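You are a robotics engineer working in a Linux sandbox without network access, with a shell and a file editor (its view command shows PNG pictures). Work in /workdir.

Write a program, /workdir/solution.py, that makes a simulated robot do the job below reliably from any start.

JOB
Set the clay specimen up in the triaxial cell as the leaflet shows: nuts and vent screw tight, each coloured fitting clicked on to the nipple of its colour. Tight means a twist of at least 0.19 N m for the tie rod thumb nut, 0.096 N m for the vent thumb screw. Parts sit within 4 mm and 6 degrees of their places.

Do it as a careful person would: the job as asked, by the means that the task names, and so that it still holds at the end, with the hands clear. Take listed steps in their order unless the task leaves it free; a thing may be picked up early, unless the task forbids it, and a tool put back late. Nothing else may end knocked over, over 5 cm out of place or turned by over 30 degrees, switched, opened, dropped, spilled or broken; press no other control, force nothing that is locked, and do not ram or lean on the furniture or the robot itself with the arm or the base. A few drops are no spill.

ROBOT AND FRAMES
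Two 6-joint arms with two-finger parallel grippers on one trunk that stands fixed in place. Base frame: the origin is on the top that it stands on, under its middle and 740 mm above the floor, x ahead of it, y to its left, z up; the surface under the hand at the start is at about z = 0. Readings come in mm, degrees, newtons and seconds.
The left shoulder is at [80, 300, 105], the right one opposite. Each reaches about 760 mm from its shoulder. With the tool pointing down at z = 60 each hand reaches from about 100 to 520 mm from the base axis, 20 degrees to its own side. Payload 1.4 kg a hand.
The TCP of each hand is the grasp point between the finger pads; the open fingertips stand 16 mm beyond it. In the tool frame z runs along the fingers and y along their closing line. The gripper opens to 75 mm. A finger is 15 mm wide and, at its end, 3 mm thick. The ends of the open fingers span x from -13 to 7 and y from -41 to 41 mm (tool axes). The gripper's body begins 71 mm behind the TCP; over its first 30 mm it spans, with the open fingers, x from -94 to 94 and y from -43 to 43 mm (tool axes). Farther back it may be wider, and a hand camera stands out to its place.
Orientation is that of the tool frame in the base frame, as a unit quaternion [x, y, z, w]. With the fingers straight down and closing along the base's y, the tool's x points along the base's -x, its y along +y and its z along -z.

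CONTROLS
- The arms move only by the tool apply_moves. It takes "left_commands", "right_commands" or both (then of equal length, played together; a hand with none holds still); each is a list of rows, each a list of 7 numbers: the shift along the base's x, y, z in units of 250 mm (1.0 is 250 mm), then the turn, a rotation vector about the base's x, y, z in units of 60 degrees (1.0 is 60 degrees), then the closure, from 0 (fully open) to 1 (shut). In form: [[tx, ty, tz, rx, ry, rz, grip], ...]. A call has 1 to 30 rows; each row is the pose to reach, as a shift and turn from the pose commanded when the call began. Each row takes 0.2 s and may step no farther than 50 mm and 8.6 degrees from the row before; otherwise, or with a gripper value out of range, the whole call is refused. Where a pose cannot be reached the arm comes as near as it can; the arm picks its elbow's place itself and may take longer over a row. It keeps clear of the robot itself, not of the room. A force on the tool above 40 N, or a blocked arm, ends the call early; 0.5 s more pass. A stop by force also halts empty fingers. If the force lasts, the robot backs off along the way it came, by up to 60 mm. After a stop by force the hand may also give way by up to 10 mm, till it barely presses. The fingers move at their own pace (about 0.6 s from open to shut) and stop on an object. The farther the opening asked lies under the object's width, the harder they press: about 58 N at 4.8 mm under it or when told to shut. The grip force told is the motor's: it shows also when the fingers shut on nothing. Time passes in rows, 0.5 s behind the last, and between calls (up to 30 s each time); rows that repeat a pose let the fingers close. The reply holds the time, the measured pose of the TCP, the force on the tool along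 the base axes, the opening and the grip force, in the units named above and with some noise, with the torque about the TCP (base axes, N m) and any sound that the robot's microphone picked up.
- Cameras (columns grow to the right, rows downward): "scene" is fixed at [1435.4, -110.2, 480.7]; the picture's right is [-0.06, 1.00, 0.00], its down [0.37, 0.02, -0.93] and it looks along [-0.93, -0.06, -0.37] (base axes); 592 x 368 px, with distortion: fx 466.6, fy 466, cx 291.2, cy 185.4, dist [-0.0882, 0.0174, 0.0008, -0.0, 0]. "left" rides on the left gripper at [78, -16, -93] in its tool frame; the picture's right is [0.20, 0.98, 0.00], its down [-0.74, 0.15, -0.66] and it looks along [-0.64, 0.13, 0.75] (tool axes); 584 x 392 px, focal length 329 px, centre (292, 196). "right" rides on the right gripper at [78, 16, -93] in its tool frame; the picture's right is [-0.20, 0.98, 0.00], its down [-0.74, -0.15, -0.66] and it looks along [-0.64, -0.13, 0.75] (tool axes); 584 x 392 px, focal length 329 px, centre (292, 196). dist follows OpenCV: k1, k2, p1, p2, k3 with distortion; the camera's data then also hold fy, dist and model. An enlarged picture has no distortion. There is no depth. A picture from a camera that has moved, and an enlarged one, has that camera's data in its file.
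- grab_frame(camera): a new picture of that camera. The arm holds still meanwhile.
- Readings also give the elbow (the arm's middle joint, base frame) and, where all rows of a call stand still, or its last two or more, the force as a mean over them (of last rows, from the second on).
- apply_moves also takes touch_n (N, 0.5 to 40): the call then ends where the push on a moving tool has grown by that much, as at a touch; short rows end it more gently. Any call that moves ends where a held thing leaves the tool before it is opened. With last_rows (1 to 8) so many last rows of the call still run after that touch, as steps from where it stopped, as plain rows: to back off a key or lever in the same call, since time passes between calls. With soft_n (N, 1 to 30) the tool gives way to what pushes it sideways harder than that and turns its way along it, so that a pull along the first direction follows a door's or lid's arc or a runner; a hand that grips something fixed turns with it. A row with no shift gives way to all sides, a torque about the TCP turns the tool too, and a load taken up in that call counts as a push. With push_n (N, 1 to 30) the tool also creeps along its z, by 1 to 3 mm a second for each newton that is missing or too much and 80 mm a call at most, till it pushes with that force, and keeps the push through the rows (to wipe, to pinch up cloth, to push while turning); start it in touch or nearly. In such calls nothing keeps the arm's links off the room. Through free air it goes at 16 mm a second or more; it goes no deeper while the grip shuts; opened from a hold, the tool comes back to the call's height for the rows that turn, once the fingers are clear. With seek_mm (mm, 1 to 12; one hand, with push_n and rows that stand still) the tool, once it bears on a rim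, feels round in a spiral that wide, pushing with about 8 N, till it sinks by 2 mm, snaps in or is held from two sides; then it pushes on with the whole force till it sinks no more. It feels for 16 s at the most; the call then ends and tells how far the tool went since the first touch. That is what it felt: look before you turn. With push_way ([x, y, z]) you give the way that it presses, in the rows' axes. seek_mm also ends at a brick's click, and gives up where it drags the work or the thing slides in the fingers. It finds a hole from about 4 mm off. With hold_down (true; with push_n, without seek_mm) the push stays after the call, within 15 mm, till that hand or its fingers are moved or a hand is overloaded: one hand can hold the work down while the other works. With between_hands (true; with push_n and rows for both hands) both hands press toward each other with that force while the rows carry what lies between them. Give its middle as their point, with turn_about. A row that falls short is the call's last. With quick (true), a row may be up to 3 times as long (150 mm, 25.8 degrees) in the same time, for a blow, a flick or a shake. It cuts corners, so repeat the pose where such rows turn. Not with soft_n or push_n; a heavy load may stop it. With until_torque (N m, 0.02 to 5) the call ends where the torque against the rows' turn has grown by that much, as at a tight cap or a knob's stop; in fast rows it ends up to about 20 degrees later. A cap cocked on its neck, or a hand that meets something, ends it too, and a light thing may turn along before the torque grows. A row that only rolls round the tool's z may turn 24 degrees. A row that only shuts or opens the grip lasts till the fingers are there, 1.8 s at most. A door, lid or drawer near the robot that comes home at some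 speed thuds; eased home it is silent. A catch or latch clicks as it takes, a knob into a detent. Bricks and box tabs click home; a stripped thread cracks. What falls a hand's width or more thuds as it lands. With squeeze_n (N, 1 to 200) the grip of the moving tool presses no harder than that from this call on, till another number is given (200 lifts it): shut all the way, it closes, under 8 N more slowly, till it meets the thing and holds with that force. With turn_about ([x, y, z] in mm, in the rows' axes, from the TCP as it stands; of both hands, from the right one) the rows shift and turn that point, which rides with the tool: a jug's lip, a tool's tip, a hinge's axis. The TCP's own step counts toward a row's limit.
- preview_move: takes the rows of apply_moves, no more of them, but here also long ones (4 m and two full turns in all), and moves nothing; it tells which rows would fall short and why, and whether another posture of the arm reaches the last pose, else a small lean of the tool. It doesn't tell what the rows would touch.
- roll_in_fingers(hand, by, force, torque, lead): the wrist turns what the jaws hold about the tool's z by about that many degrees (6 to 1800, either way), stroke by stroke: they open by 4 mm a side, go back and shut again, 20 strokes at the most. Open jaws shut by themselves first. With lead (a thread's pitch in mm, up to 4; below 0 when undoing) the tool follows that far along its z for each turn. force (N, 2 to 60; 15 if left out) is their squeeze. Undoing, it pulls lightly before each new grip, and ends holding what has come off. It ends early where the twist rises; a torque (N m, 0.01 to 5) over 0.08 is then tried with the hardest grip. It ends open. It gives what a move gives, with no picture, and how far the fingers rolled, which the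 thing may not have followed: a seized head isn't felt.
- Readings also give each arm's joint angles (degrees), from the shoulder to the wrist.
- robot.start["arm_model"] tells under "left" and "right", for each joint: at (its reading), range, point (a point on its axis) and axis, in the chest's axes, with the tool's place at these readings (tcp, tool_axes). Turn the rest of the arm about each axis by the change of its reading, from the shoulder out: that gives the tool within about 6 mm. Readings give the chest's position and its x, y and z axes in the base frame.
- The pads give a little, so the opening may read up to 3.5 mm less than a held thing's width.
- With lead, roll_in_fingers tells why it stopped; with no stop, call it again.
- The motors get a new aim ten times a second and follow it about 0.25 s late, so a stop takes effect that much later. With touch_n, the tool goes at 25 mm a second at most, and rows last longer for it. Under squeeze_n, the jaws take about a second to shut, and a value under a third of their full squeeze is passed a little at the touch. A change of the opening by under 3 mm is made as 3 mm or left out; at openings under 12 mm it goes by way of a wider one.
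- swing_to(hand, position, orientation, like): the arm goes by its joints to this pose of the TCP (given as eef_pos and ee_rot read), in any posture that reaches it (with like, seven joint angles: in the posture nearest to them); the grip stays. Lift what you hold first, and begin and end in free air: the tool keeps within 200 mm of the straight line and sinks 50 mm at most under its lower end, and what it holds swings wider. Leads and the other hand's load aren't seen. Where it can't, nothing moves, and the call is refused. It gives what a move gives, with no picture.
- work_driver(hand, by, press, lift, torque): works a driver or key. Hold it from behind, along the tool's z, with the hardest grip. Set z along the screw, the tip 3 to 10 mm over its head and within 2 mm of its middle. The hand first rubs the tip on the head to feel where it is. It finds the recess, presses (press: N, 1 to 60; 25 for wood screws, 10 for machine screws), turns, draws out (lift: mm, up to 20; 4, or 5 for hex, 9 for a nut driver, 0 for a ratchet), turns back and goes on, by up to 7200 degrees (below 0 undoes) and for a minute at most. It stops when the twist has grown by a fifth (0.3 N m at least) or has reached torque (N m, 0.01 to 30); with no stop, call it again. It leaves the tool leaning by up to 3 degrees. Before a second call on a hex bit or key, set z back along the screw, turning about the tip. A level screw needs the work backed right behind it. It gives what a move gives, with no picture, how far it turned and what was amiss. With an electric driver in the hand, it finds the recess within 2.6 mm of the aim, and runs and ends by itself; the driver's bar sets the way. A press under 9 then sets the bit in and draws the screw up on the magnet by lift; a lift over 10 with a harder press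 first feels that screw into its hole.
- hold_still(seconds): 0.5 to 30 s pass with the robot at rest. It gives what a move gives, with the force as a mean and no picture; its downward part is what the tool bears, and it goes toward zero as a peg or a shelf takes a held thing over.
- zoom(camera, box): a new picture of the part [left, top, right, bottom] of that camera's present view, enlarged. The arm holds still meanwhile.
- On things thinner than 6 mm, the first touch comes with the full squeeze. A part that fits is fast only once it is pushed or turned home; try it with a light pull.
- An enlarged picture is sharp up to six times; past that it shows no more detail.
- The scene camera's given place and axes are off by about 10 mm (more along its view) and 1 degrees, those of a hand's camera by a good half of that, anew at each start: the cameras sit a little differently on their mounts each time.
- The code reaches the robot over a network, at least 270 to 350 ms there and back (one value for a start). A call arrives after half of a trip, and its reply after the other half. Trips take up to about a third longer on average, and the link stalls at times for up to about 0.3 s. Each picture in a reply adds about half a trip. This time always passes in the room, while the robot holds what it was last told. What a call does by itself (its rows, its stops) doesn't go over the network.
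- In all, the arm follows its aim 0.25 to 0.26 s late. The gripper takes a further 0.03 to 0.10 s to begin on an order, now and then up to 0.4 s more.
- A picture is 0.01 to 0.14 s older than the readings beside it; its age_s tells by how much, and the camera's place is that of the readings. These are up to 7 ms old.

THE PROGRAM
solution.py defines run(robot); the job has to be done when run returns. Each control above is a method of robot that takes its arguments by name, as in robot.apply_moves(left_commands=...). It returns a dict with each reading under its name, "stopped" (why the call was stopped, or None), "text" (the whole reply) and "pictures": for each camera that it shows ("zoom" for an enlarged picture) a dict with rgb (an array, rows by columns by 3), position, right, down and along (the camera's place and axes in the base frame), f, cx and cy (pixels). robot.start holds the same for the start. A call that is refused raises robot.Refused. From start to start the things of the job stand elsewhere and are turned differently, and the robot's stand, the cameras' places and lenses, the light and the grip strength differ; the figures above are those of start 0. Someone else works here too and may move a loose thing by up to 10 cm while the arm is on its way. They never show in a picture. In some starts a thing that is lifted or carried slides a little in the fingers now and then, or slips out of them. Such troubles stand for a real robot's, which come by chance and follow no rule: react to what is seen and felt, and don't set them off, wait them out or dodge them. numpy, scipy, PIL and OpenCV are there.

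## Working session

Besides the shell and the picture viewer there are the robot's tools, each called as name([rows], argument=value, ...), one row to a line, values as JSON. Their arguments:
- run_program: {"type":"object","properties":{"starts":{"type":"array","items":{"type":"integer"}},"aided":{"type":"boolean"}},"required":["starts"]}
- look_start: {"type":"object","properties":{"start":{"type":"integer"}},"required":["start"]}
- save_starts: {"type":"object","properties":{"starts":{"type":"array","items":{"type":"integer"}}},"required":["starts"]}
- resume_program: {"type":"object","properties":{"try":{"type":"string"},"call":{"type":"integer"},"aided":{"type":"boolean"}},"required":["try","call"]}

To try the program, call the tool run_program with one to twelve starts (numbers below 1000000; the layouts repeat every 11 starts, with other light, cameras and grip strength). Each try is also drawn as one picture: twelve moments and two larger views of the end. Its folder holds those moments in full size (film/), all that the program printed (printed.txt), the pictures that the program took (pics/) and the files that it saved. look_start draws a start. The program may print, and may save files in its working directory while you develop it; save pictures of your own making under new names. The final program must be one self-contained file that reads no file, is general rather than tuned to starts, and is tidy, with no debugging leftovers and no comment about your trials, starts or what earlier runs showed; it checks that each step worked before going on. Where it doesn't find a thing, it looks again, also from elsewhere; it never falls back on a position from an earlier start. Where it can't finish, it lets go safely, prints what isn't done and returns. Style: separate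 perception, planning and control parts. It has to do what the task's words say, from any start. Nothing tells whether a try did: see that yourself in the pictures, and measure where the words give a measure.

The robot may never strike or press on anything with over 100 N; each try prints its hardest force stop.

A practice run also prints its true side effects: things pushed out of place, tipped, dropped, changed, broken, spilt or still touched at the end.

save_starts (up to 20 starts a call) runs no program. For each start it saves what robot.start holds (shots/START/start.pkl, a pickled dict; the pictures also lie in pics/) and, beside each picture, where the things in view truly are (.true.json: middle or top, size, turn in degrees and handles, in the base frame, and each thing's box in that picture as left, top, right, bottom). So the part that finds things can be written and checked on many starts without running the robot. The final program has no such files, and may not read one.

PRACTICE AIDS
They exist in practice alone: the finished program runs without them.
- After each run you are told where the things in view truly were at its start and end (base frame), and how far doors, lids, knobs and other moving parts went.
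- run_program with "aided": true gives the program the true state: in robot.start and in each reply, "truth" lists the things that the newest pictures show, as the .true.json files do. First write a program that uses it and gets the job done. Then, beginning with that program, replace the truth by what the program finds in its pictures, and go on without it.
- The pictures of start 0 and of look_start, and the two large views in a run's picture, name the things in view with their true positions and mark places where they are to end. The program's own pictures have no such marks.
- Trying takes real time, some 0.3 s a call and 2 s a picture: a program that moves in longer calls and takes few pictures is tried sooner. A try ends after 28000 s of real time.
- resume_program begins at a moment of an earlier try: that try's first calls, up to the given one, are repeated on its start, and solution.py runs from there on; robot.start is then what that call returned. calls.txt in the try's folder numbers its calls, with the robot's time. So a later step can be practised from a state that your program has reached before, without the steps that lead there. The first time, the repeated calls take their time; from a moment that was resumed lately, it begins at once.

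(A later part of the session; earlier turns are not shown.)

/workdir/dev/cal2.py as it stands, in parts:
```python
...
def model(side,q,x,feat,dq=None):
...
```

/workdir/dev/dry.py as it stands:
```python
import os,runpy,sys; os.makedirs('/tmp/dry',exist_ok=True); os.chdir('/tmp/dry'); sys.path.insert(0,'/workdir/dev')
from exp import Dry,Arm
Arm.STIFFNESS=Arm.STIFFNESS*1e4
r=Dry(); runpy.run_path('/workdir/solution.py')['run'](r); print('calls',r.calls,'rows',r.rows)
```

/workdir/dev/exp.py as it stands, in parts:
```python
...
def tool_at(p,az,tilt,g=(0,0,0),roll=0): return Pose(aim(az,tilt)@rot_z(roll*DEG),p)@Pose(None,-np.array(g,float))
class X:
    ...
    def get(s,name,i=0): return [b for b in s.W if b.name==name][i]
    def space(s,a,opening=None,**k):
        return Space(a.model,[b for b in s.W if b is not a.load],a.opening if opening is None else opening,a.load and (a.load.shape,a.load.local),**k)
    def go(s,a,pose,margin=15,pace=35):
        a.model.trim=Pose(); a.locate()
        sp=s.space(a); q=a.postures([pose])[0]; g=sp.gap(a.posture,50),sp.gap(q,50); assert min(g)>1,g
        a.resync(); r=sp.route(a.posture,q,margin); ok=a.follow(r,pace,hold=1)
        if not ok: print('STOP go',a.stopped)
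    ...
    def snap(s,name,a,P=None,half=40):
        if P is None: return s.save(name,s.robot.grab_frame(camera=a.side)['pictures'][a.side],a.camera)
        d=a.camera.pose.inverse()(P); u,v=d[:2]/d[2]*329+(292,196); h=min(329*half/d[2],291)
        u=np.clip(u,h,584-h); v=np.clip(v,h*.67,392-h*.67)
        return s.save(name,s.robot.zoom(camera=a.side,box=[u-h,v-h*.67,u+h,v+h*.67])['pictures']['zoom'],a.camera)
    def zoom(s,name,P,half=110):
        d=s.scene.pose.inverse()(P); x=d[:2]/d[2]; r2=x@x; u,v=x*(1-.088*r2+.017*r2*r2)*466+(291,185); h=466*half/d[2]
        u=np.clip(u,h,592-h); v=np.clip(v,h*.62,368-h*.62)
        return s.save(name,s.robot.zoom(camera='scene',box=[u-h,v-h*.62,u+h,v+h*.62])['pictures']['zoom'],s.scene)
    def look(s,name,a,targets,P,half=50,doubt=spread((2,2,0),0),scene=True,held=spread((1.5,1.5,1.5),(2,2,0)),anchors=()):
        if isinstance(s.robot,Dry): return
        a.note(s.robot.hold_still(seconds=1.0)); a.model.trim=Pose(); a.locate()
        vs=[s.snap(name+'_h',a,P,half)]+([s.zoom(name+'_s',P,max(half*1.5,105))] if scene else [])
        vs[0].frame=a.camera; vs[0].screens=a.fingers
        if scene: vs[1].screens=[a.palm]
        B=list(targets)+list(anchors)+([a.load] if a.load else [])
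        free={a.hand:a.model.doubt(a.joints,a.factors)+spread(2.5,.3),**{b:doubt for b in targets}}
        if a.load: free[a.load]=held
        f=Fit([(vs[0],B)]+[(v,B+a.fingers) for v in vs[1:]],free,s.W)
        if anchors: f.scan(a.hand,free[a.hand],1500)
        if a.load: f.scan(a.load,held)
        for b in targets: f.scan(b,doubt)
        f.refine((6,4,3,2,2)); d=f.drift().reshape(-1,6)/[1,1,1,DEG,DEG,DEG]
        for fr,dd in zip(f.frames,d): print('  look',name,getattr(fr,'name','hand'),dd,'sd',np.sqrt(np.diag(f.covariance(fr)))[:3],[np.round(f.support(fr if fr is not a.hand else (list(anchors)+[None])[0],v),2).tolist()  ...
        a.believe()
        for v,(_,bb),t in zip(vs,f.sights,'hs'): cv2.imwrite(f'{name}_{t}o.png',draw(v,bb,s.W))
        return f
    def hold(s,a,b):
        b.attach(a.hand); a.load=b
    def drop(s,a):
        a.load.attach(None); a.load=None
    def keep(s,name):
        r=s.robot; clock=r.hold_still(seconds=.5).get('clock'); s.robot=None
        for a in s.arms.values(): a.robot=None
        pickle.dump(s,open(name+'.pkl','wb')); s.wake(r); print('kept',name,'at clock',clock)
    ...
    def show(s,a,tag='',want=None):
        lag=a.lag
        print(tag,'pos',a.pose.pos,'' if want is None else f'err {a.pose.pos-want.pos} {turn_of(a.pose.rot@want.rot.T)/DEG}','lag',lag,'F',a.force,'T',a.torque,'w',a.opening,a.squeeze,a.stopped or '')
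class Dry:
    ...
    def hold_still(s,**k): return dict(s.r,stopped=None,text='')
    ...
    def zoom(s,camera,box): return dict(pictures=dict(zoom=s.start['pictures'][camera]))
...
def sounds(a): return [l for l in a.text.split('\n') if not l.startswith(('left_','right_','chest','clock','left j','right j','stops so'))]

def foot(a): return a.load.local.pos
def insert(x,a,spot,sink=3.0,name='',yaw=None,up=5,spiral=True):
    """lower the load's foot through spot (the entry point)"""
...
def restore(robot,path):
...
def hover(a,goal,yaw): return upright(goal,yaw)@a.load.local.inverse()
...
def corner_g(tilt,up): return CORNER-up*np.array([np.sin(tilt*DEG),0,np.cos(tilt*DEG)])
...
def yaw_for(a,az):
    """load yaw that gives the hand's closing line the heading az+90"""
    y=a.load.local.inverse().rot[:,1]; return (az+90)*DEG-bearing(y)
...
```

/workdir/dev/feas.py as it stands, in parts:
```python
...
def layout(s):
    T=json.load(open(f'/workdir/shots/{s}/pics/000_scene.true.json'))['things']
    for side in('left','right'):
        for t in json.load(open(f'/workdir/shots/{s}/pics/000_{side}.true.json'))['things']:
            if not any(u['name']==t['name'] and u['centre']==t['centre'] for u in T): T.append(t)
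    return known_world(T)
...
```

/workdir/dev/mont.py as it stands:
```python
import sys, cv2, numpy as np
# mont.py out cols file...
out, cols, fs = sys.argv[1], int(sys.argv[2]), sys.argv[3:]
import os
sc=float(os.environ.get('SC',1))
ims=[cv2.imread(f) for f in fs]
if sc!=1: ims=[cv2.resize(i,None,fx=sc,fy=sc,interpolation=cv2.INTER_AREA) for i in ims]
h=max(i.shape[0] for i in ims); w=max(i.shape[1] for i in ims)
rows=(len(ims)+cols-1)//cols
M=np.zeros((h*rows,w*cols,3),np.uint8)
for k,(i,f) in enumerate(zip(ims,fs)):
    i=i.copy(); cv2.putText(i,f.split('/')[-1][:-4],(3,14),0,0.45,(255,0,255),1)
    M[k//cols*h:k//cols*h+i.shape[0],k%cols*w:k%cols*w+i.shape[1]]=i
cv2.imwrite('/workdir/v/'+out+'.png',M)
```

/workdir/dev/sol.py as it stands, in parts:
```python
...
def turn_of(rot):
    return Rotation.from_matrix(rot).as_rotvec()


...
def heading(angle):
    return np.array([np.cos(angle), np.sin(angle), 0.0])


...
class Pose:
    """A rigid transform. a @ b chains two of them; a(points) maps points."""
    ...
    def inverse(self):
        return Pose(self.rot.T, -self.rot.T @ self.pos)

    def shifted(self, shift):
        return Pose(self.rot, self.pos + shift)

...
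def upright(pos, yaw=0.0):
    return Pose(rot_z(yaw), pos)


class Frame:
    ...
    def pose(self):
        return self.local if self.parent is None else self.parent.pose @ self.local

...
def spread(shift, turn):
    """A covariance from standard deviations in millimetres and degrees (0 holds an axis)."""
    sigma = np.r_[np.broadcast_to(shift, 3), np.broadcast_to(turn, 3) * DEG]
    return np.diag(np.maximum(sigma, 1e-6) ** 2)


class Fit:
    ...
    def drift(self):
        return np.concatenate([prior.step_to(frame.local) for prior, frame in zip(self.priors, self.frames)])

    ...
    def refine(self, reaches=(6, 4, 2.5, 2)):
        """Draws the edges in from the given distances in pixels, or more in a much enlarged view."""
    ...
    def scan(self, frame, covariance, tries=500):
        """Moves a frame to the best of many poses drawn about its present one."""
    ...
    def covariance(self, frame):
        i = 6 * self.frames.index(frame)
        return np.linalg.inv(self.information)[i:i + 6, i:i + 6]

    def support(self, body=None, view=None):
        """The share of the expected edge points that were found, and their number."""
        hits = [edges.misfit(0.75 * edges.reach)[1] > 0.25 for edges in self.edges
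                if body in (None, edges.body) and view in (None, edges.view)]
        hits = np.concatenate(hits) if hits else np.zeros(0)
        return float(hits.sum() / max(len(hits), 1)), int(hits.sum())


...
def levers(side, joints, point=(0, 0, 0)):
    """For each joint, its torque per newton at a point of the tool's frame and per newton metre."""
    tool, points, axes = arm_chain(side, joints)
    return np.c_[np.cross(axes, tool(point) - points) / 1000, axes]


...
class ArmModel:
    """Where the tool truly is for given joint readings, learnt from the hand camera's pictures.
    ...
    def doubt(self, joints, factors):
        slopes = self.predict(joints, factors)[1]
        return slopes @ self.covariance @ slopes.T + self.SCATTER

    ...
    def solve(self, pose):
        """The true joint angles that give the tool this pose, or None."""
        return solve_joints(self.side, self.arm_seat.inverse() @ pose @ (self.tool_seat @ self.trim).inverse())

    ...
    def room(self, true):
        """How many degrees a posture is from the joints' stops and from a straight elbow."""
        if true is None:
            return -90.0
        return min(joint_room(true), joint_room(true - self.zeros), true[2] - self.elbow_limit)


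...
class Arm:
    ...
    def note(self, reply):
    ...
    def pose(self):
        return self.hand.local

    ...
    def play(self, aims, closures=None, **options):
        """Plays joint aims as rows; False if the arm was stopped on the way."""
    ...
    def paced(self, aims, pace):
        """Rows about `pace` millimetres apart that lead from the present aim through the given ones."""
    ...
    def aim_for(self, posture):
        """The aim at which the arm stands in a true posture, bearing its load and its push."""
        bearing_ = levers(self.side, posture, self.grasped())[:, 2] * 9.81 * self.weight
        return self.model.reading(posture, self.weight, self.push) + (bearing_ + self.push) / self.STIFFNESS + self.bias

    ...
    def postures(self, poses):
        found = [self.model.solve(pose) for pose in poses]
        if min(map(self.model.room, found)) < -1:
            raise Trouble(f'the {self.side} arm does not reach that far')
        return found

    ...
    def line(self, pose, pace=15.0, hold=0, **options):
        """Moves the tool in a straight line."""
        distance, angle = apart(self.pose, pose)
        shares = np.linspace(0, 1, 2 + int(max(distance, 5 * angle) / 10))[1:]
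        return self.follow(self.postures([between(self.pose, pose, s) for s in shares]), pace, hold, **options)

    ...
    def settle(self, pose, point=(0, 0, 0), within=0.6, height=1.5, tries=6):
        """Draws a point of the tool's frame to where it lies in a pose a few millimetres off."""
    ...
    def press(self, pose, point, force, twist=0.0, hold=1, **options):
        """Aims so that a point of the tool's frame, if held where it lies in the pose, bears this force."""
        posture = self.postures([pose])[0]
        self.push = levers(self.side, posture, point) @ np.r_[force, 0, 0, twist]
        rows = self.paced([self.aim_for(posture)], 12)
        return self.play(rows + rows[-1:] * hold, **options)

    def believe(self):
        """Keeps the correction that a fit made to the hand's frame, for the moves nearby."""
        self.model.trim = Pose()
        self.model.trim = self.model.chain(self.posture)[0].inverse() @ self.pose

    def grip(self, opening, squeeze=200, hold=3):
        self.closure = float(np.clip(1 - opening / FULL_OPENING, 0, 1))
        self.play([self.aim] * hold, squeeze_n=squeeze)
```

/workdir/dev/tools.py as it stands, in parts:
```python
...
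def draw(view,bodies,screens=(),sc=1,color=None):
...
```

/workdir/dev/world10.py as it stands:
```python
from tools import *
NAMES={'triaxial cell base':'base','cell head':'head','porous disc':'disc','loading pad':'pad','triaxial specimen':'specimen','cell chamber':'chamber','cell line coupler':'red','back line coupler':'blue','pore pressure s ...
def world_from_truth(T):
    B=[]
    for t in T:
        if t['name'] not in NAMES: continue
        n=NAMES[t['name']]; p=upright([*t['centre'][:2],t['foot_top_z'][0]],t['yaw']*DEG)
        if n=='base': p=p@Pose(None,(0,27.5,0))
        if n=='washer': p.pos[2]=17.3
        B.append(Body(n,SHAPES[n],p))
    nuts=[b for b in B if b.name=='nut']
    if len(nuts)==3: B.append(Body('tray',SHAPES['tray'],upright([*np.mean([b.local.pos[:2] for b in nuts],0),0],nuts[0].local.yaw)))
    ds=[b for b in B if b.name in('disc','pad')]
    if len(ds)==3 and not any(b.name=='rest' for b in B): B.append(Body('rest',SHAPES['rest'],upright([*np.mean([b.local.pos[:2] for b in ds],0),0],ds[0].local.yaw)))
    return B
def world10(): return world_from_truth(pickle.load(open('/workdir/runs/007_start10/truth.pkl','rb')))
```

resume_program(try="040_start10", call=640)

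```text
start 10: the program ran to its end; ended at 1025 s after 63 calls; force stops 0; side effects: tx chamber is still touched; picture: runs/041_start10/film.png
truly, at the start (base frame, mm): triaxial cell base middle [409.0, -94.0, 99.0], turned 145.0 degrees; porous disc middle [815.0, -264.0, 20.0], turned 128.0 degrees; porous disc middle [772.0, -209.0, 20.0], turned 128.0 degrees; triaxial specimen middle [648.0, -73.0, 38.0], turned 166.0 degrees; loading pad middle [729.0, -154.0, 24.0], turned 128.0 degrees; cell chamber middle [545.0, -268.0, 71.0], turned 119.0 degrees; cell head middle [668.0, -375.0, 18.0], turned 141.0 degrees; loading ram middle [123.0, 129.0, 53.0], turned 121.0 degrees; tie rod thumb nut middle [217.0, -26.0, 16.0], turned 121.0 degrees; tie rod thumb nut middle [186.0, 25.0, 16.0], turned 121.0 degrees; tie rod thumb nut middle [155.0, 76.0, 16.0], turned 121.0 degrees; vent thumb screw middle [183.0, 166.0, 35.0], turned 121.0 degrees; cell line coupler middle [400.0, 222.0, 17.0], turned 120.0 degrees; back line coupler middle [493.0, 89.0, 17.0], turned 119.0 degrees; pore pressure sensor middle [453.0, 174.0, 25.0], turned 161.0 degrees; leaflet middle [466.0, -519.0, 133.0], turned 124.0 degrees
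truly, at the end (base frame, mm): triaxial cell base middle [408.0, -94.0, 99.0], turned 145.0 degrees; porous disc middle [393.0, -117.0, 42.0], turned -168.0 degrees; porous disc middle [394.0, -118.0, 126.0], turned 175.0 degrees; triaxial specimen middle [391.0, -118.0, 84.0], turned 113.0 degrees; loading pad middle [393.0, -117.0, 138.0], turned 176.0 degrees; cell chamber middle [392.0, -118.0, 93.0], turned 152.0 degrees; cell head middle [668.0, -375.0, 18.0], turned 141.0 degrees; loading ram middle [123.0, 128.0, 53.0], turned 123.0 degrees; tie rod thumb nut middle [217.0, -27.0, 16.0], turned 121.0 degrees; tie rod thumb nut middle [186.0, 24.0, 16.0], turned 121.0 degrees; tie rod thumb nut middle [155.0, 76.0, 16.0], turned 121.0 degrees; vent thumb screw middle [183.0, 165.0, 35.0], turned 121.0 degrees; cell line coupler middle [494.0, -64.0, 44.0], turned 86.0 degrees; back line coupler middle [452.0, -34.0, 44.0], turned 110.0 degrees; pore pressure sensor middle [409.0, -3.0, 52.0], turned 141.0 degrees; fittings rack middle [200.0, 68.0, 19.0], turned 121.0 degrees
  look ch0 hand [ 5.79 -1.75 -7.43 -0.19  0.08  0.1 ] sd [0.88 0.35 0.96] [[0.0, 0.0], [0.97, 216.0]]
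  look ch0 chamber [ 1.16  1.57  0.34 -0.27  0.15  0.  ] sd [0.21 0.19 0.06] [[0.83, 219.0], [0.83, 264.0]]
0.14015512290779478 [113.59  41.76  85.84]
[[-0.7 -1.   0.   0.5  0.1 -0.1 -0.3 -0.1 -0.   0.3 -0.2  0.  -0.3  0.1 -0.   0.2 -0.8  0.1 -0.6  0.1  0. ]
 [-1.  -1.1 -0.2 -0.4 -0.3 -0.4 -0.2 -0.   0.1 -0.1 -0.3  0.5  0.1  0.2  0.4  0.7  0.   0.3 -0.1  0.5  0.2]
 [-1.7 -0.2 -0.3  0.8 -0.1  0.4  0.1 -0.3  0.5  0.2  0.5  0.1 -0.1 -0.4  0.4  0.8 -0.7  0.5 -0.5  0.1  0.2]]
  look ch1 hand [-0.37 -0.57 -1.18  0.13  0.18  0.09] sd [0.08 0.05 0.16] [[0.91, 124.0], [0.93, 863.0]]
  look ch1 chamber [-0.39  1.3  -0.3   0.    0.27  0.  ] sd [0.19 0.16 0.06] [[0.74, 191.0], [0.93, 289.0]]
0.4526998739061656 [114.22  40.58  85.46]
kept s19 at clock 993.3
 insert chamber [[-0.2, -0.1, 6.0], [-1.1, -0.9, 5.5], [0.7, -0.0, 6.6], [0.7, 0.1, 5.2], [0.2, -0.2, 3.5], [-0.7, 1.6, 3.5], [-0.6, 1.1, 3.0], [-0.2, 0.6, 0.3], [0.0, 0.6, -0.5], [0.0, 0.8, -0.6], [-0.9, 0.4, -1.9], [-0.9, 0.4, -2.0], [-0.9, 0.0, -1.9], [-1.5, -0.2, -4.7]]
2 [-1.61 -0.46 23.02] 0.13232628136456087 []
5 [-0.57 -1.3  23.48] 0.30086229887422855 []
8 [ 0.84 -2.28 24.1 ] 0.6220408668920152 []
kept s20 at clock 1025.2
```

```bash
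cd /workdir; export OMP_NUM_THREADS=1; tail -1 runs/041_start10/calls.txt; python3 - <<'E'
p='/workdir/dev/exp.py'; s=open(p).read()
s=s.replace("held=spread((1.5,1.5,1.5),(2,2,0)),anchors=()):","held=spread((1.5,1.5,1.5),(2,2,0)),anchors=(),eye=None,hand=2.5):")
s=s.replace("""        if scene: vs[1].screens=[a.palm]
""","""        if scene: vs[1].screens=[a.palm]
        if eye:
            vs.append(s.snap(name+'_e',eye,P,max(half*1.3,105))); vs[-1].frame=eye.camera; vs[-1].screens=[a.palm]+eye.fingers
""")
s=s.replace("free={a.hand:a.model.doubt(a.joints,a.factors)+spread(2.5,.3),**{b:doubt for b in targets}}","free={a.hand:a.model.doubt(a.joints,a.factors)+spread(hand,.3),**{b:doubt for b in targets}}\n        if eye: free[eye.hand]=spread(.4,.05)")
s=s.replace("zip(vs,f.sights,'hs')","zip(vs,f.sights,'hse')").replace("        a.believe()\n        for v,(_,bb)","        a.believe()\n        if eye: eye.believe()\n        for v,(_,bb)")
s=s.replace("print('  look',name,getattr(fr,'name','hand'),dd,'sd',np.sqrt(np.diag(f.covariance(fr)))[:3],[np.round(f.support(fr if fr is not a.hand else (list(anchors)+[None])[0],v),2).tolist() for v in vs])","print('  look',name,getattr(fr,'name','hand'),dd,'sd',np.sqrt(np.diag(f.covariance(fr)))[:3],['%.2f/%d'%f.support(fr if isinstance(fr,Body) else (list(anchors)+[None])[0],v) for v in vs])")
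s+='''
def eye_pose(x,e,target,dist=350):
    res=[]; sp=x.space(e); M=e.camera.local
    for b in range(70,135,5):
        for tilt in range(20,50,4):
            R=aim(b+180,tilt); el=(tilt-50-12)*DEG
            cam=target+dist*(heading(b*DEG)*np.cos(el)-UP*np.sin(el)*.6); T=Pose(R,cam-R@M.pos); q=e.model.solve(T); room=e.model.room(q)
            if room>5 and sp.gap(q,40)>30: res.append((min(room,15)/15-abs(b-95)/40-abs(tilt-34)/30,b,tilt,T))
    r=max(res,key=lambda r:r[0]); print('eye',r[:3],r[3].pos); return r[3]
def post_eye(x,e,target,anchors):
    e.grip(75); x.go(e,eye_pose(x,e,target),20,35)
    if isinstance(x.robot,Dry): return
    e.note(x.robot.hold_still(seconds=2)); v=x.snap('eye',e); v.frame=e.camera; v.screens=e.fingers
    w=x.snap('eye2',e,target,115); w.frame=e.camera; w.screens=e.fingers
    free={e.hand:e.model.doubt(e.joints,e.factors)+spread(3,.3)}
    f=Fit([(v,anchors),(w,anchors)],free,x.W); f.scan(e.hand,free[e.hand],1500); f.refine((6,4,3,2,2)); e.believe()
    print('eye',f.drift()/[1,1,1,DEG,DEG,DEG],np.sqrt(np.diag(f.covariance(e.hand)))[:3],f.support()); cv2.imwrite('eye_o.png',draw(v,anchors,x.W))
'''
open(p,'w').write(s)
E
cat > dev/q8.py <<'E'
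from top import *
M=ArmModel('right'); M.elbow_limit=60
for s in range(11):
    W=layout(s); g=lambda n:[b for b in W if b.name==n][0]; H,B=g('head').pose,g('base').pose; out=[]
    for t in (38,42,46):
        best=[]
        for az in range(-60,50,3):
            T=tool_at(H((0,0,24)),az,t,corner_g(t,8)); rel=H.inverse()@T
            r1=min(M.room(M.solve(T.shifted(UP*h))) for h in (0,30)); r2=min(M.room(M.solve((B@rel).shifted(UP*h))) for h in (164,215))
            best.append((round(min(r1,r2)),az,round(r1),round(r2)))
        out.append((t,)+max(best))
    print(s,round((B.yaw-H.yaw)/DEG),out)
E
timeout 300 python3 dev/q8.py
```

```text
703 1025.2 s hold_still
0 7 [(38, -36, -6, -36, 2), (42, -14, -6, -14, 10), (46, -2, -6, -2, 17)]
1 -22 [(38, -22, -6, -22, -4), (42, -8, 0, -8, 6), (46, 3, -3, 3, 8)]
2 -13 [(38, -3, -6, -3, 0), (42, 6, 3, 6, 12), (46, 14, 3, 14, 18)]
3 11 [(38, -9, -3, -9, 20), (42, 2, -6, 2, 25), (46, 11, -6, 11, 31)]
4 16 [(38, -3, 0, -3, 14), (42, 7, 0, 7, 21), (46, 15, 0, 15, 27)]
5 -4 [(38, -17, -3, -17, 15), (42, -4, -3, -4, 21), (46, 6, -3, 6, 26)]
6 0 [(38, -20, 0, -20, 18), (42, -6, 0, -6, 24), (46, 4, 0, 4, 30)]
7 -28 [(38, -15, -6, -15, -7), (42, -3, 0, -3, 2), (46, 6, 3, 6, 8)]
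8 19 [(38, -1, 12, 5, -1), (42, 8, 12, 14, 8), (46, 16, 12, 21, 16)]
9 4 [(38, -13, -6, -13, 14), (42, -1, -6, -1, 20), (46, 8, -3, 8, 27)]
10 4 [(38, -23, -3, -23, 15), (42, -8, 0, -8, 22), (46, 3, -3, 3, 27)]
```

```bash
cd /workdir; export OMP_NUM_THREADS=1; cat > solution.py <<'E'
import sys; sys.path.insert(0,'/workdir/dev')
from exp import *
def run(robot):
    x=restore(robot,'041_start10/s20'); a=x.R; e=x.L; base=x.get('base'); ch=x.get('chamber'); head=x.get('head'); C=base.pose.pos; anch=[base,ch,x.get('pad'),x.get('specimen')]
    x.get('rest').local=upright((746,-230,0),145*DEG)
    a.weight=0; a.press(hover(a,C+UP*22,yaw_for(a,9)),foot(a),(0,0,0)); a.grip(20); x.drop(a); ch.local=upright(C+UP*22); a.line(a.pose.shifted(UP*70),8)
    post_eye(x,e,C+UP*185,anch+[x.get(n) for n in NIPPLES])
    az=-3; g=corner_g(48,8); a.grip(50); T=lambda:tool_at(head.pose((0,0,24)),az,48,g)
    x.go(a,T().shifted(UP*35-15*heading(az*DEG))); x.look('head',a,[head],head.pose((0,0,15)),85,doubt=spread((2,2,0),(0,0,1.5)))
    a.line(T().shifted(UP*20),8); a.line(T(),8); a.settle(T()); x.show(a,'at',T()); a.grip(0,200,hold=5); x.hold(a,head); head.local.pos[1]=0
    a.weight=.5; U=a.pose.shifted(UP*45-30*heading(az*DEG)); a.line(U,8,hold=3); x.show(a,'lifted',U)
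    G=lambda z: hover(a,C+UP*z,base.pose.yaw)
    x.go(a,G(214),12,25); a.settle(G(212),foot(a),1,2); x.show(a,'over',G(212))
    x.look('hd0',a,[],C+UP*195,90,anchors=anch,held=spread(1.5,(3,4,1.5)),eye=e); print(head.pose.pos-C,turn_of(head.pose.rot@base.pose.rot.T)/DEG); x.keep('s21')
E
timeout 300 python3 dev/dry.py | tail -8
```

```text
eye (0.5835665368101806, 100, 40) [371.7   79.84 243.84]
at pos [ 660.84 -375.1    30.51] err [ 0.13 -0.48 -0.4 ] [ 0.09 -0.09  0.02] lag [ 0. -0.  0. -0.  0.  0.] F [ 1.5 -0.1  0.6] T [0.01 0.01 0.  ] w 50.0 0.0 
lifted pos [ 630.34 -372.58   78.36] err [-0.54  0.94  2.85] [-0.04 -0.15  0.08] lag [-0. -0.  0. -0.  0. -0.] F [ 1.5 -0.1  0.6] T [0.01 0.01 0.  ] w 0.0 0.0 
over pos [ 385.9  -116.94  240.72] err [-0.04 -0.18 -1.79] [-0.45  0.54 -0.19] lag [ 0. -0. -0.  0.  0.  0.] F [ 1.5 -0.1  0.6] T [0.01 0.01 0.  ] w 0.0 0.0 
[ -0.32  -0.44 210.14] [-0.45  0.54 -0.19]
kept s21 at clock 0.0
calls 13 rows 105
```

resume_program(try="041_start10", call=703)

```text
start 10: the program ran to its end; ended at 1088 s after 35 calls; force stops 0; side effects: tx head is still touched; picture: runs/042_start10/film.png
truly, at the start (base frame, mm): triaxial cell base middle [409.0, -94.0, 99.0], turned 145.0 degrees; porous disc middle [815.0, -264.0, 20.0], turned 128.0 degrees; porous disc middle [772.0, -209.0, 20.0], turned 128.0 degrees; triaxial specimen middle [648.0, -73.0, 38.0], turned 166.0 degrees; loading pad middle [729.0, -154.0, 24.0], turned 128.0 degrees; cell chamber middle [545.0, -268.0, 71.0], turned 119.0 degrees; cell head middle [668.0, -375.0, 18.0], turned 141.0 degrees; loading ram middle [123.0, 129.0, 53.0], turned 121.0 degrees; tie rod thumb nut middle [217.0, -26.0, 16.0], turned 121.0 degrees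; tie rod thumb nut middle [186.0, 25.0, 16.0], turned 121.0 degrees; tie rod thumb nut middle [155.0, 76.0, 16.0], turned 121.0 degrees; vent thumb screw middle [183.0, 166.0, 35.0], turned 121.0 degrees; cell line coupler middle [400.0, 222.0, 17.0], turned 120.0 degrees; back line coupler middle [493.0, 89.0, 17.0], turned 119.0 degrees; pore pressure sensor middle [453.0, 174.0, 25.0], turned 161.0 degrees; leaflet middle [466.0, -519.0, 133.0], turned 124.0 degrees
truly, at the end (base frame, mm): triaxial cell base middle [408.0, -94.0, 99.0], turned 145.0 degrees; porous disc middle [393.0, -117.0, 42.0], turned -168.0 degrees; porous disc middle [394.0, -118.0, 126.0], turned 175.0 degrees; triaxial specimen middle [391.0, -118.0, 84.0], turned 113.0 degrees; loading pad middle [393.0, -117.0, 138.0], turned 176.0 degrees; cell chamber middle [392.0, -117.0, 93.0], turned 152.0 degrees; cell head middle [393.0, -119.0, 232.0], turned 146.0 degrees; loading ram middle [123.0, 128.0, 53.0], turned 123.0 degrees; tie rod thumb nut middle [217.0, -27.0, 16.0], turned 121.0 degrees; tie rod thumb nut middle [186.0, 24.0, 16.0], turned 121.0 degrees; tie rod thumb nut middle [155.0, 76.0, 16.0], turned 121.0 degrees; vent thumb screw middle [183.0, 165.0, 35.0], turned 121.0 degrees; cell line coupler middle [494.0, -64.0, 44.0], turned 86.0 degrees; back line coupler middle [452.0, -34.0, 44.0], turned 110.0 degrees; pore pressure sensor middle [409.0, -3.0, 52.0], turned 141.0 degrees; fittings rack middle [200.0, 68.0, 19.0], turned 121.0 degrees
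eye (0.5835665368101806, 100, 40) [371.7   79.84 243.84]
eye [ 0.61  0.36  0.38 -0.13 -0.28 -0.25] [0.2  0.11 0.12] (0.8912280701754386, 1270)
  look head hand [-0.66  0.54  1.61  0.05  0.03 -0.01] sd [0.08 0.04 0.08] ['0.97/371', '0.95/436']
  look head head [-0.34 -0.25 -0.    0.    0.   -0.31] sd [0.06 0.07 0.  ] ['0.97/371', '1.00/367']
at pos [ 661.48 -374.51   29.28] err [ 0.35  0.12 -1.63] [-0.22 -0.09 -0.18] lag [-0.18  0.18 -0.18  0.36 -0.06 -0.04] F [-7.4  1.2 -0.7] T [ 0.04 -0.09  0.01] w 50.1 0.1 
lifted pos [ 627.25 -370.42   64.01] err [ -3.95   2.63 -10.49] [ 0.15  1.76 -0.01] lag [-0.18 -3.05 -1.47 -5.11 -0.4  -0.14] F [ 3.8  -0.74 -5.88] T [ 0.    0.05 -0.02] w 29.4 53.2 
over pos [ 385.69 -117.18  243.45] err [-0.11 -0.54  1.95] [ 0.61 -0.81 -0.21] lag [ 0.18 -1.25 -2.01 -4.49  1.91 -0.03] F [-0.8 -0.5 -6.5] T [-0.01  0.08 -0.01] w 29.4 52.6 
  look hd0 hand [-1.6  -1.73 -0.12  0.23 -0.66 -0.28] sd [0.05 0.03 0.06] ['0.96/70', '0.95/225', '0.94/218']
  look hd0 hand [-1.26 -0.53  0.01  0.16  0.05  0.06] sd [0.13 0.11 0.13] ['0.96/70', '0.95/225', '0.94/218']
  look hd0 head [ 1.07  0.88 -1.31  1.79 -2.13  2.05] sd [0.05 0.04 0.03] ['0.98/293', '0.97/332', '0.98/255']
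[  0.28  -2.26 214.15] [0.   1.28 1.86]
kept s21 at clock 1088.0
```

```bash
cd /workdir; tail -1 runs/042_start10/calls.txt; python3 dev/mont.py a 3 runs/042_start10/hd0_ho.png runs/042_start10/hd0_so.png runs/042_start10/hd0_eo.png
```

```text
738 1088.0 s hold_still
```

View /workdir/v/a.png

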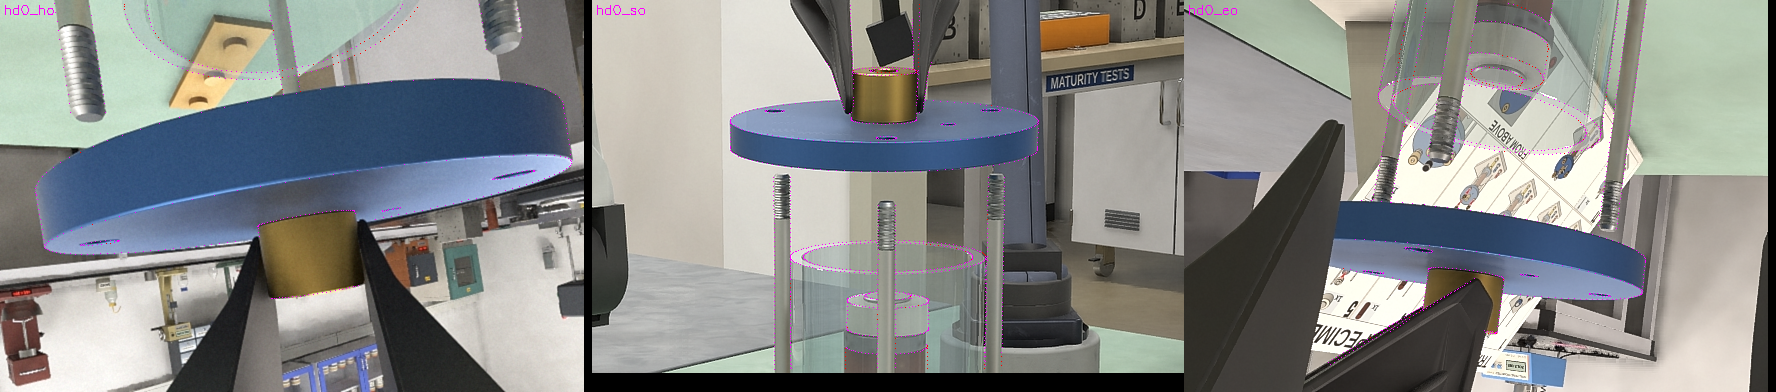

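```bash
cd /workdir; export OMP_NUM_THREADS=1; cat >> dev/exp.py <<'E'
COST=np.array([1.0,2.0,1.3,.35,.35,.2])
def steer6(a,pose,point,last=None,lever=(10,10,30),wz=.4,gain=.6,move=True):
    ref=last or pose
    miss=np.r_[ref(point)-a.pose(point),turn_of(ref.rot@a.pose.rot.T)]
    J=levers(a.side,a.posture,point).T*np.array([1000,1000,1000,1,1,1])[:,None]*DEG
    w=np.r_[1,1,wz,lever]; A=J*w[:,None]
    a.bias=np.clip(a.bias+gain*np.linalg.solve(A.T@A+np.diag(COST**2),A.T@(w*miss)),-2,2)
    return a.play(a.paced([a.aim_for(a.postures([pose])[0])],10))
def err6(a,T,P): return np.r_[a.pose(P)-T(P),turn_of(a.pose.rot@T.rot.T)/DEG].round(1)
E
cat > solution.py <<'E'
import sys; sys.path.insert(0,'/workdir/dev')
from exp import *
def run(robot):
    x=restore(robot,'042_start10/s21'); a=x.R; e=x.L; base=x.get('base'); ch=x.get('chamber'); head=x.get('head'); C=base.pose.pos; anch=[base,ch,x.get('pad'),x.get('specimen')]
    G=lambda z: hover(a,C+UP*z,base.pose.yaw); P=foot(a); L=(25,25,58); T0=a.pose
    for z in (210,207,205,204,204): steer6(a,G(z),P,T0,L); T0=G(z); print(z,err6(a,T0,P))
    x.look('hd1',a,[],C+UP*195,90,anchors=anch,held=spread(.5,(1,1,.5)),eye=e); P=foot(a); T0=G(204)
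    for z in (204,203,202,201,200,199,198,197,196,195,194,193): steer6(a,G(z),P,T0,L,wz=.4 if z>199 else 0); T0=G(z); print(z,err6(a,T0,P))
    x.zoom('z0',C+UP*195,90); a.bias[:]=0
    for z in (190,184,178,172,166,164): a.line(G(z),3); print(z,err6(a,G(z),P),a.lag)
    for w in (.25,0): a.weight=w; a.press(G(164),P,(0,0,0)); print(w,err6(a,G(164),P),sounds(a))
    a.grip(45); x.drop(a); head.local=upright(C+UP*164,base.pose.yaw); a.line(a.pose.shifted(UP*50),10); x.zoom('z1',C+UP*180,90); x.keep('s22')
E
timeout 300 python3 dev/dry.py | tail -3
```

```text
0 [ 0.3 -0.3 -0.   0.  -0.  -0.1] ['']
kept s22 at clock 0.0
calls 27 rows 44
```

resume_program(try="042_start10", call=738)

```text
start 10: the program ran to its end; ended at 1140 s after 34 calls; force stops 0; side effects: none; picture: runs/043_start10/film.png
truly, at the start (base frame, mm): triaxial cell base middle [409.0, -94.0, 99.0], turned 145.0 degrees; porous disc middle [815.0, -264.0, 20.0], turned 128.0 degrees; porous disc middle [772.0, -209.0, 20.0], turned 128.0 degrees; triaxial specimen middle [648.0, -73.0, 38.0], turned 166.0 degrees; loading pad middle [729.0, -154.0, 24.0], turned 128.0 degrees; cell chamber middle [545.0, -268.0, 71.0], turned 119.0 degrees; cell head middle [668.0, -375.0, 18.0], turned 141.0 degrees; loading ram middle [123.0, 129.0, 53.0], turned 121.0 degrees; tie rod thumb nut middle [217.0, -26.0, 16.0], turned 121.0 degrees; tie rod thumb nut middle [186.0, 25.0, 16.0], turned 121.0 degrees; tie rod thumb nut middle [155.0, 76.0, 16.0], turned 121.0 degrees; vent thumb screw middle [183.0, 166.0, 35.0], turned 121.0 degrees; cell line coupler middle [400.0, 222.0, 17.0], turned 120.0 degrees; back line coupler middle [493.0, 89.0, 17.0], turned 119.0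 degrees; pore pressure sensor middle [453.0, 174.0, 25.0], turned 161.0 degrees; leaflet middle [466.0, -519.0, 133.0], turned 124.0 degrees
truly, at the end (base frame, mm): triaxial cell base middle [408.0, -94.0, 99.0], turned 145.0 degrees; porous disc middle [393.0, -117.0, 42.0], turned -168.0 degrees; porous disc middle [394.0, -118.0, 126.0], turned 175.0 degrees; triaxial specimen middle [391.0, -118.0, 84.0], turned 113.0 degrees; loading pad middle [393.0, -117.0, 138.0], turned 176.0 degrees; cell chamber middle [392.0, -117.0, 93.0], turned 152.0 degrees; cell head middle [403.0, -116.0, 216.0], turned 144.0 degrees; loading ram middle [123.0, 128.0, 53.0], turned 123.0 degrees; tie rod thumb nut middle [217.0, -27.0, 16.0], turned 121.0 degrees; tie rod thumb nut middle [186.0, 24.0, 16.0], turned 121.0 degrees; tie rod thumb nut middle [155.0, 76.0, 16.0], turned 121.0 degrees; vent thumb screw middle [183.0, 165.0, 35.0], turned 121.0 degrees; cell line coupler middle [494.0, -64.0, 44.0], turned 86.0 degrees; back line coupler middle [452.0, -34.0, 44.0], turned 110.0 degrees; pore pressure sensor middle [409.0, -3.0, 52.0], turned 141.0 degrees; fittings rack middle [200.0, 68.0, 19.0], turned 121.0 degrees
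210 [ 1.   1.  -0.2  0.4 -0.3 -0.1]
207 [ 0.3  0.3  0.7  0.3 -0.3  0. ]
205 [ 0.1  0.2  0.7  0.3 -0.3  0. ]
204 [-0.   0.2 -0.1  0.3 -0.4  0. ]
204 [-0.   0.2 -0.1  0.3 -0.4  0. ]
  look hd1 hand [ 0.58 -1.87 -3.94  0.2  -1.45 -0.21] sd [0.05 0.03 0.07] ['0.46/38', '0.96/228', '0.91/195']
  look hd1 hand [-0.29 -0.03  0.2   0.05  0.06  0.06] sd [0.14 0.11 0.14] ['0.46/38', '0.96/228', '0.91/195']
  look hd1 head [-0.97 -0.72  0.49 -0.74  1.07  0.44] sd [0.05 0.04 0.03] ['0.51/151', '0.96/324', '0.46/117']
204 [-0.4  0.  -0.4  0.  -0.9  0.1]
203 [-0.2  0.1  0.1  0.  -0.9  0.1]
202 [ 0.   0.2  1.1  0.3 -0.9 -0.1]
201 [ 0.8  0.3  1.5  0.4 -1.  -0.2]
200 [ 1.  -0.1  2.1  0.6 -0.8 -0.1]
199 [ 1.  -0.1  2.4  0.5 -0.7 -0.1]
198 [ 0.3 -0.3  0.8  0.3 -0.4 -0.1]
197 [ 0.3 -0.3  1.9  0.3 -0.5 -0.1]
196 [ 0.8  0.1  3.   0.4 -0.6 -0.1]
195 [ 1.1 -0.2  3.8  0.3 -0.7 -0.1]
194 [ 1.2 -0.1  4.8  0.3 -0.8 -0.1]
193 [ 1.3 -0.4  5.9  0.4 -0.9 -0.1]
190 [ 1.2 -0.1  9.4  0.5 -1.4  0.1] [-0.12 -0.31 -0.78 -3.08  1.14  0.37]
184 [ 1.8 -1.2 15.8  0.5 -2.2 -0.1] [-0.2   0.14 -0.18 -3.51  0.55  0.53]
178 [ 3.3 -0.2 19.7  0.6 -3.   0.2] [-0.29  0.47 -0.14 -2.91  0.42  1.  ]
172 [ 5.2 -0.  25.5  0.6 -4.   0.3] [-0.4   0.79  0.33 -2.65 -0.02  1.43]
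166 [ 6.9 -0.3 31.5  0.8 -5.   0. ] [-0.47  1.17  0.65 -2.37 -0.58  1.51]
164 [ 9.  -0.1 33.6  1.  -5.7 -0.2] [-0.5   1.42  0.41 -1.5  -1.01  1.55]
0.25 [ 9.5 -0.3 34.   0.9 -5.8 -0.3] []
0 [10.  -0.6 34.8  0.8 -6.  -0.3] []
kept s22 at clock 1140.2
```

```bash
cd /workdir; python3 dev/mont.py a 3 runs/043_start10/hd1_ho.png runs/043_start10/hd1_so.png runs/043_start10/hd1_eo.png
```

```text
(no output)
```

View /workdir/v/a.png

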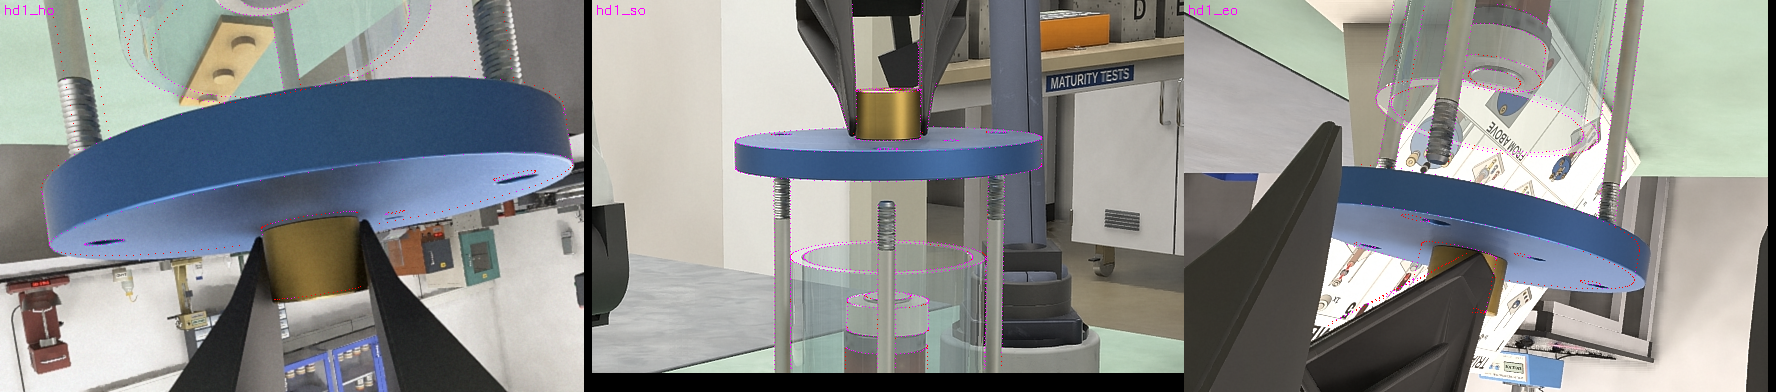

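```bash
cd /workdir; export OMP_NUM_THREADS=1; cat >> dev/exp.py <<'E'
def in_hand(x,a,name,held=spread(2,(3,5,2)),half=80):
    if isinstance(x.robot,Dry): return
    b=a.load; v=x.snap(name,a,b.pose(b.shape.middle),half); v.frame=a.camera; v.screens=a.fingers
    f=Fit([(v,[b])],{b:held},[]); f.scan(b,held,1500); f.refine((6,4,3,2,2)); print('  in hand',name,f.drift()/[1,1,1,DEG,DEG,DEG],'%.2f/%d'%f.support())
E
cat > solution.py <<'E'
import sys; sys.path.insert(0,'/workdir/dev')
from exp import *
def run(robot):
    x=restore(robot,'042_start10/s21'); a=x.R; e=x.L; base=x.get('base'); ch=x.get('chamber'); head=x.get('head'); C=base.pose.pos; anch=[base,ch,x.get('pad'),x.get('specimen')]
    G=lambda z: hover(a,C+UP*z,base.pose.yaw); P=foot(a); L=(25,25,58); T0=a.pose
    in_hand(x,a,'i0'); a.note(robot.hold_still(seconds=5)); in_hand(x,a,'i1')
    for k,z in enumerate((210,207,205,204,204)): T=G(z); steer6(a,T,P,T0,L); T0=T; print(z,err6(a,T0,P)); in_hand(x,a,f'j{k}')
    a.note(robot.hold_still(seconds=5)); in_hand(x,a,'i2'); x.zoom('z0',C+UP*195,90)
E
timeout 300 python3 dev/dry.py | tail -1
```

```text
calls 5 rows 9
```

resume_program(try="042_start10", call=738)

```text
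start 10: the program ran to its end; ended at 1113 s after 16 calls; force stops 0; side effects: tx head is still touched; picture: runs/044_start10/film.png
truly, at the start (base frame, mm): triaxial cell base middle [409.0, -94.0, 99.0], turned 145.0 degrees; porous disc middle [815.0, -264.0, 20.0], turned 128.0 degrees; porous disc middle [772.0, -209.0, 20.0], turned 128.0 degrees; triaxial specimen middle [648.0, -73.0, 38.0], turned 166.0 degrees; loading pad middle [729.0, -154.0, 24.0], turned 128.0 degrees; cell chamber middle [545.0, -268.0, 71.0], turned 119.0 degrees; cell head middle [668.0, -375.0, 18.0], turned 141.0 degrees; loading ram middle [123.0, 129.0, 53.0], turned 121.0 degrees; tie rod thumb nut middle [217.0, -26.0, 16.0], turned 121.0 degrees; tie rod thumb nut middle [186.0, 25.0, 16.0], turned 121.0 degrees; tie rod thumb nut middle [155.0, 76.0, 16.0], turned 121.0 degrees; vent thumb screw middle [183.0, 166.0, 35.0], turned 121.0 degrees; cell line coupler middle [400.0, 222.0, 17.0], turned 120.0 degrees; back line coupler middle [493.0, 89.0, 17.0], turned 119.0 degrees; pore pressure sensor middle [453.0, 174.0, 25.0], turned 161.0 degrees; leaflet middle [466.0, -519.0, 133.0], turned 124.0 degrees
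truly, at the end (base frame, mm): triaxial cell base middle [408.0, -94.0, 99.0], turned 145.0 degrees; porous disc middle [393.0, -117.0, 42.0], turned -168.0 degrees; porous disc middle [394.0, -118.0, 126.0], turned 175.0 degrees; triaxial specimen middle [391.0, -118.0, 84.0], turned 113.0 degrees; loading pad middle [393.0, -117.0, 138.0], turned 176.0 degrees; cell chamber middle [392.0, -117.0, 93.0], turned 152.0 degrees; cell head middle [392.0, -117.0, 220.0], turned 144.0 degrees; loading ram middle [123.0, 128.0, 53.0], turned 123.0 degrees; tie rod thumb nut middle [217.0, -27.0, 16.0], turned 121.0 degrees; tie rod thumb nut middle [186.0, 24.0, 16.0], turned 121.0 degrees; tie rod thumb nut middle [155.0, 76.0, 16.0], turned 121.0 degrees; vent thumb screw middle [183.0, 165.0, 35.0], turned 121.0 degrees; cell line coupler middle [494.0, -64.0, 44.0], turned 86.0 degrees; back line coupler middle [452.0, -34.0, 44.0], turned 110.0 degrees; pore pressure sensor middle [409.0, -3.0, 52.0], turned 141.0 degrees; fittings rack middle [200.0, 68.0, 19.0], turned 121.0 degrees
  in hand i0 [-1.3  -1.14  1.75 -1.69  2.1  -1.33] 0.99/287
  in hand i1 [-0.01 -0.   -0.01  0.05  0.02 -0.36] 0.97/280
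210 [ 1.1  0.2  5.1  0.7 -1.3 -0.3]
  in hand j0 [-0.01 -0.04 -0.   -0.01 -0.    0.1 ] 0.97/280
207 [ 0.8  0.3  1.9  0.3 -0.7 -0.2]
  in hand j1 [-0.05 -0.   -0.02 -0.01  0.01 -0.04] 0.99/286
205 [-0.2  0.7 -0.1  0.2 -0.2  0.1]
  in hand j2 [-0.06 -0.11 -0.   -0.03  0.    0.19] 0.98/282
204 [-0.3  0.4 -2.   0.1 -0.1  0.3]
  in hand j3 [ 0.07  0.19  0.03  0.05 -0.   -0.31] 0.98/284
204 [-0.5  0.3 -2.1  0.  -0.   0. ]
  in hand j4 [ 0.1   0.08 -0.    0.03 -0.04 -0.  ] 0.99/287
  in hand i2 [-0.12 -0.17 -0.02 -0.04  0.03  0.15] 0.99/287
```

```bash
cd /workdir; export OMP_NUM_THREADS=1; cat > solution.py <<'E'
import sys; sys.path.insert(0,'/workdir/dev')
from exp import *
def run(robot):
    x=restore(robot,'042_start10/s21'); a=x.R; e=x.L; base=x.get('base'); ch=x.get('chamber'); head=x.get('head'); C=base.pose.pos; anch=[base,ch,x.get('pad'),x.get('specimen')]
    in_hand(x,a,'i0')
    G=lambda z: hover(a,C+UP*z,base.pose.yaw); P=foot(a); L=(25,25,58); T0=a.pose
    for z in (210,207,205,205,205): steer6(a,G(z),P,T0,L); T0=G(z); print(z,err6(a,T0,P))
    in_hand(x,a,'i1'); x.look('hd1',a,[],C+UP*195,90,anchors=anch,held=spread(.5,(1,1,.5)),eye=e); P=foot(a); T0=G(205)
    for z in (204,203,202,201,200,199,198,197,196,195,194,193): steer6(a,G(z),P,T0,L,wz=.4 if z>199 else 0); T0=G(z); print(z,err6(a,T0,P))
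    x.zoom('z0',C+UP*195,90)
    if head.pose.pos[2]>196: x.keep('stuck'); return
    for z in (190,184,178,172,166,164): a.line(G(z),3); print(z,err6(a,G(z),P),a.lag)
    for w in (.25,0): a.weight=w; a.press(G(164),P,(0,0,0)); print(w,err6(a,G(164),P),sounds(a))
    a.grip(45); x.drop(a); head.local=upright(C+UP*164,base.pose.yaw); a.line(a.pose.shifted(UP*50),10); x.zoom('z1',C+UP*180,90); x.keep('s22')
E
timeout 300 python3 dev/dry.py | tail -1
```

```text
calls 27 rows 44
```

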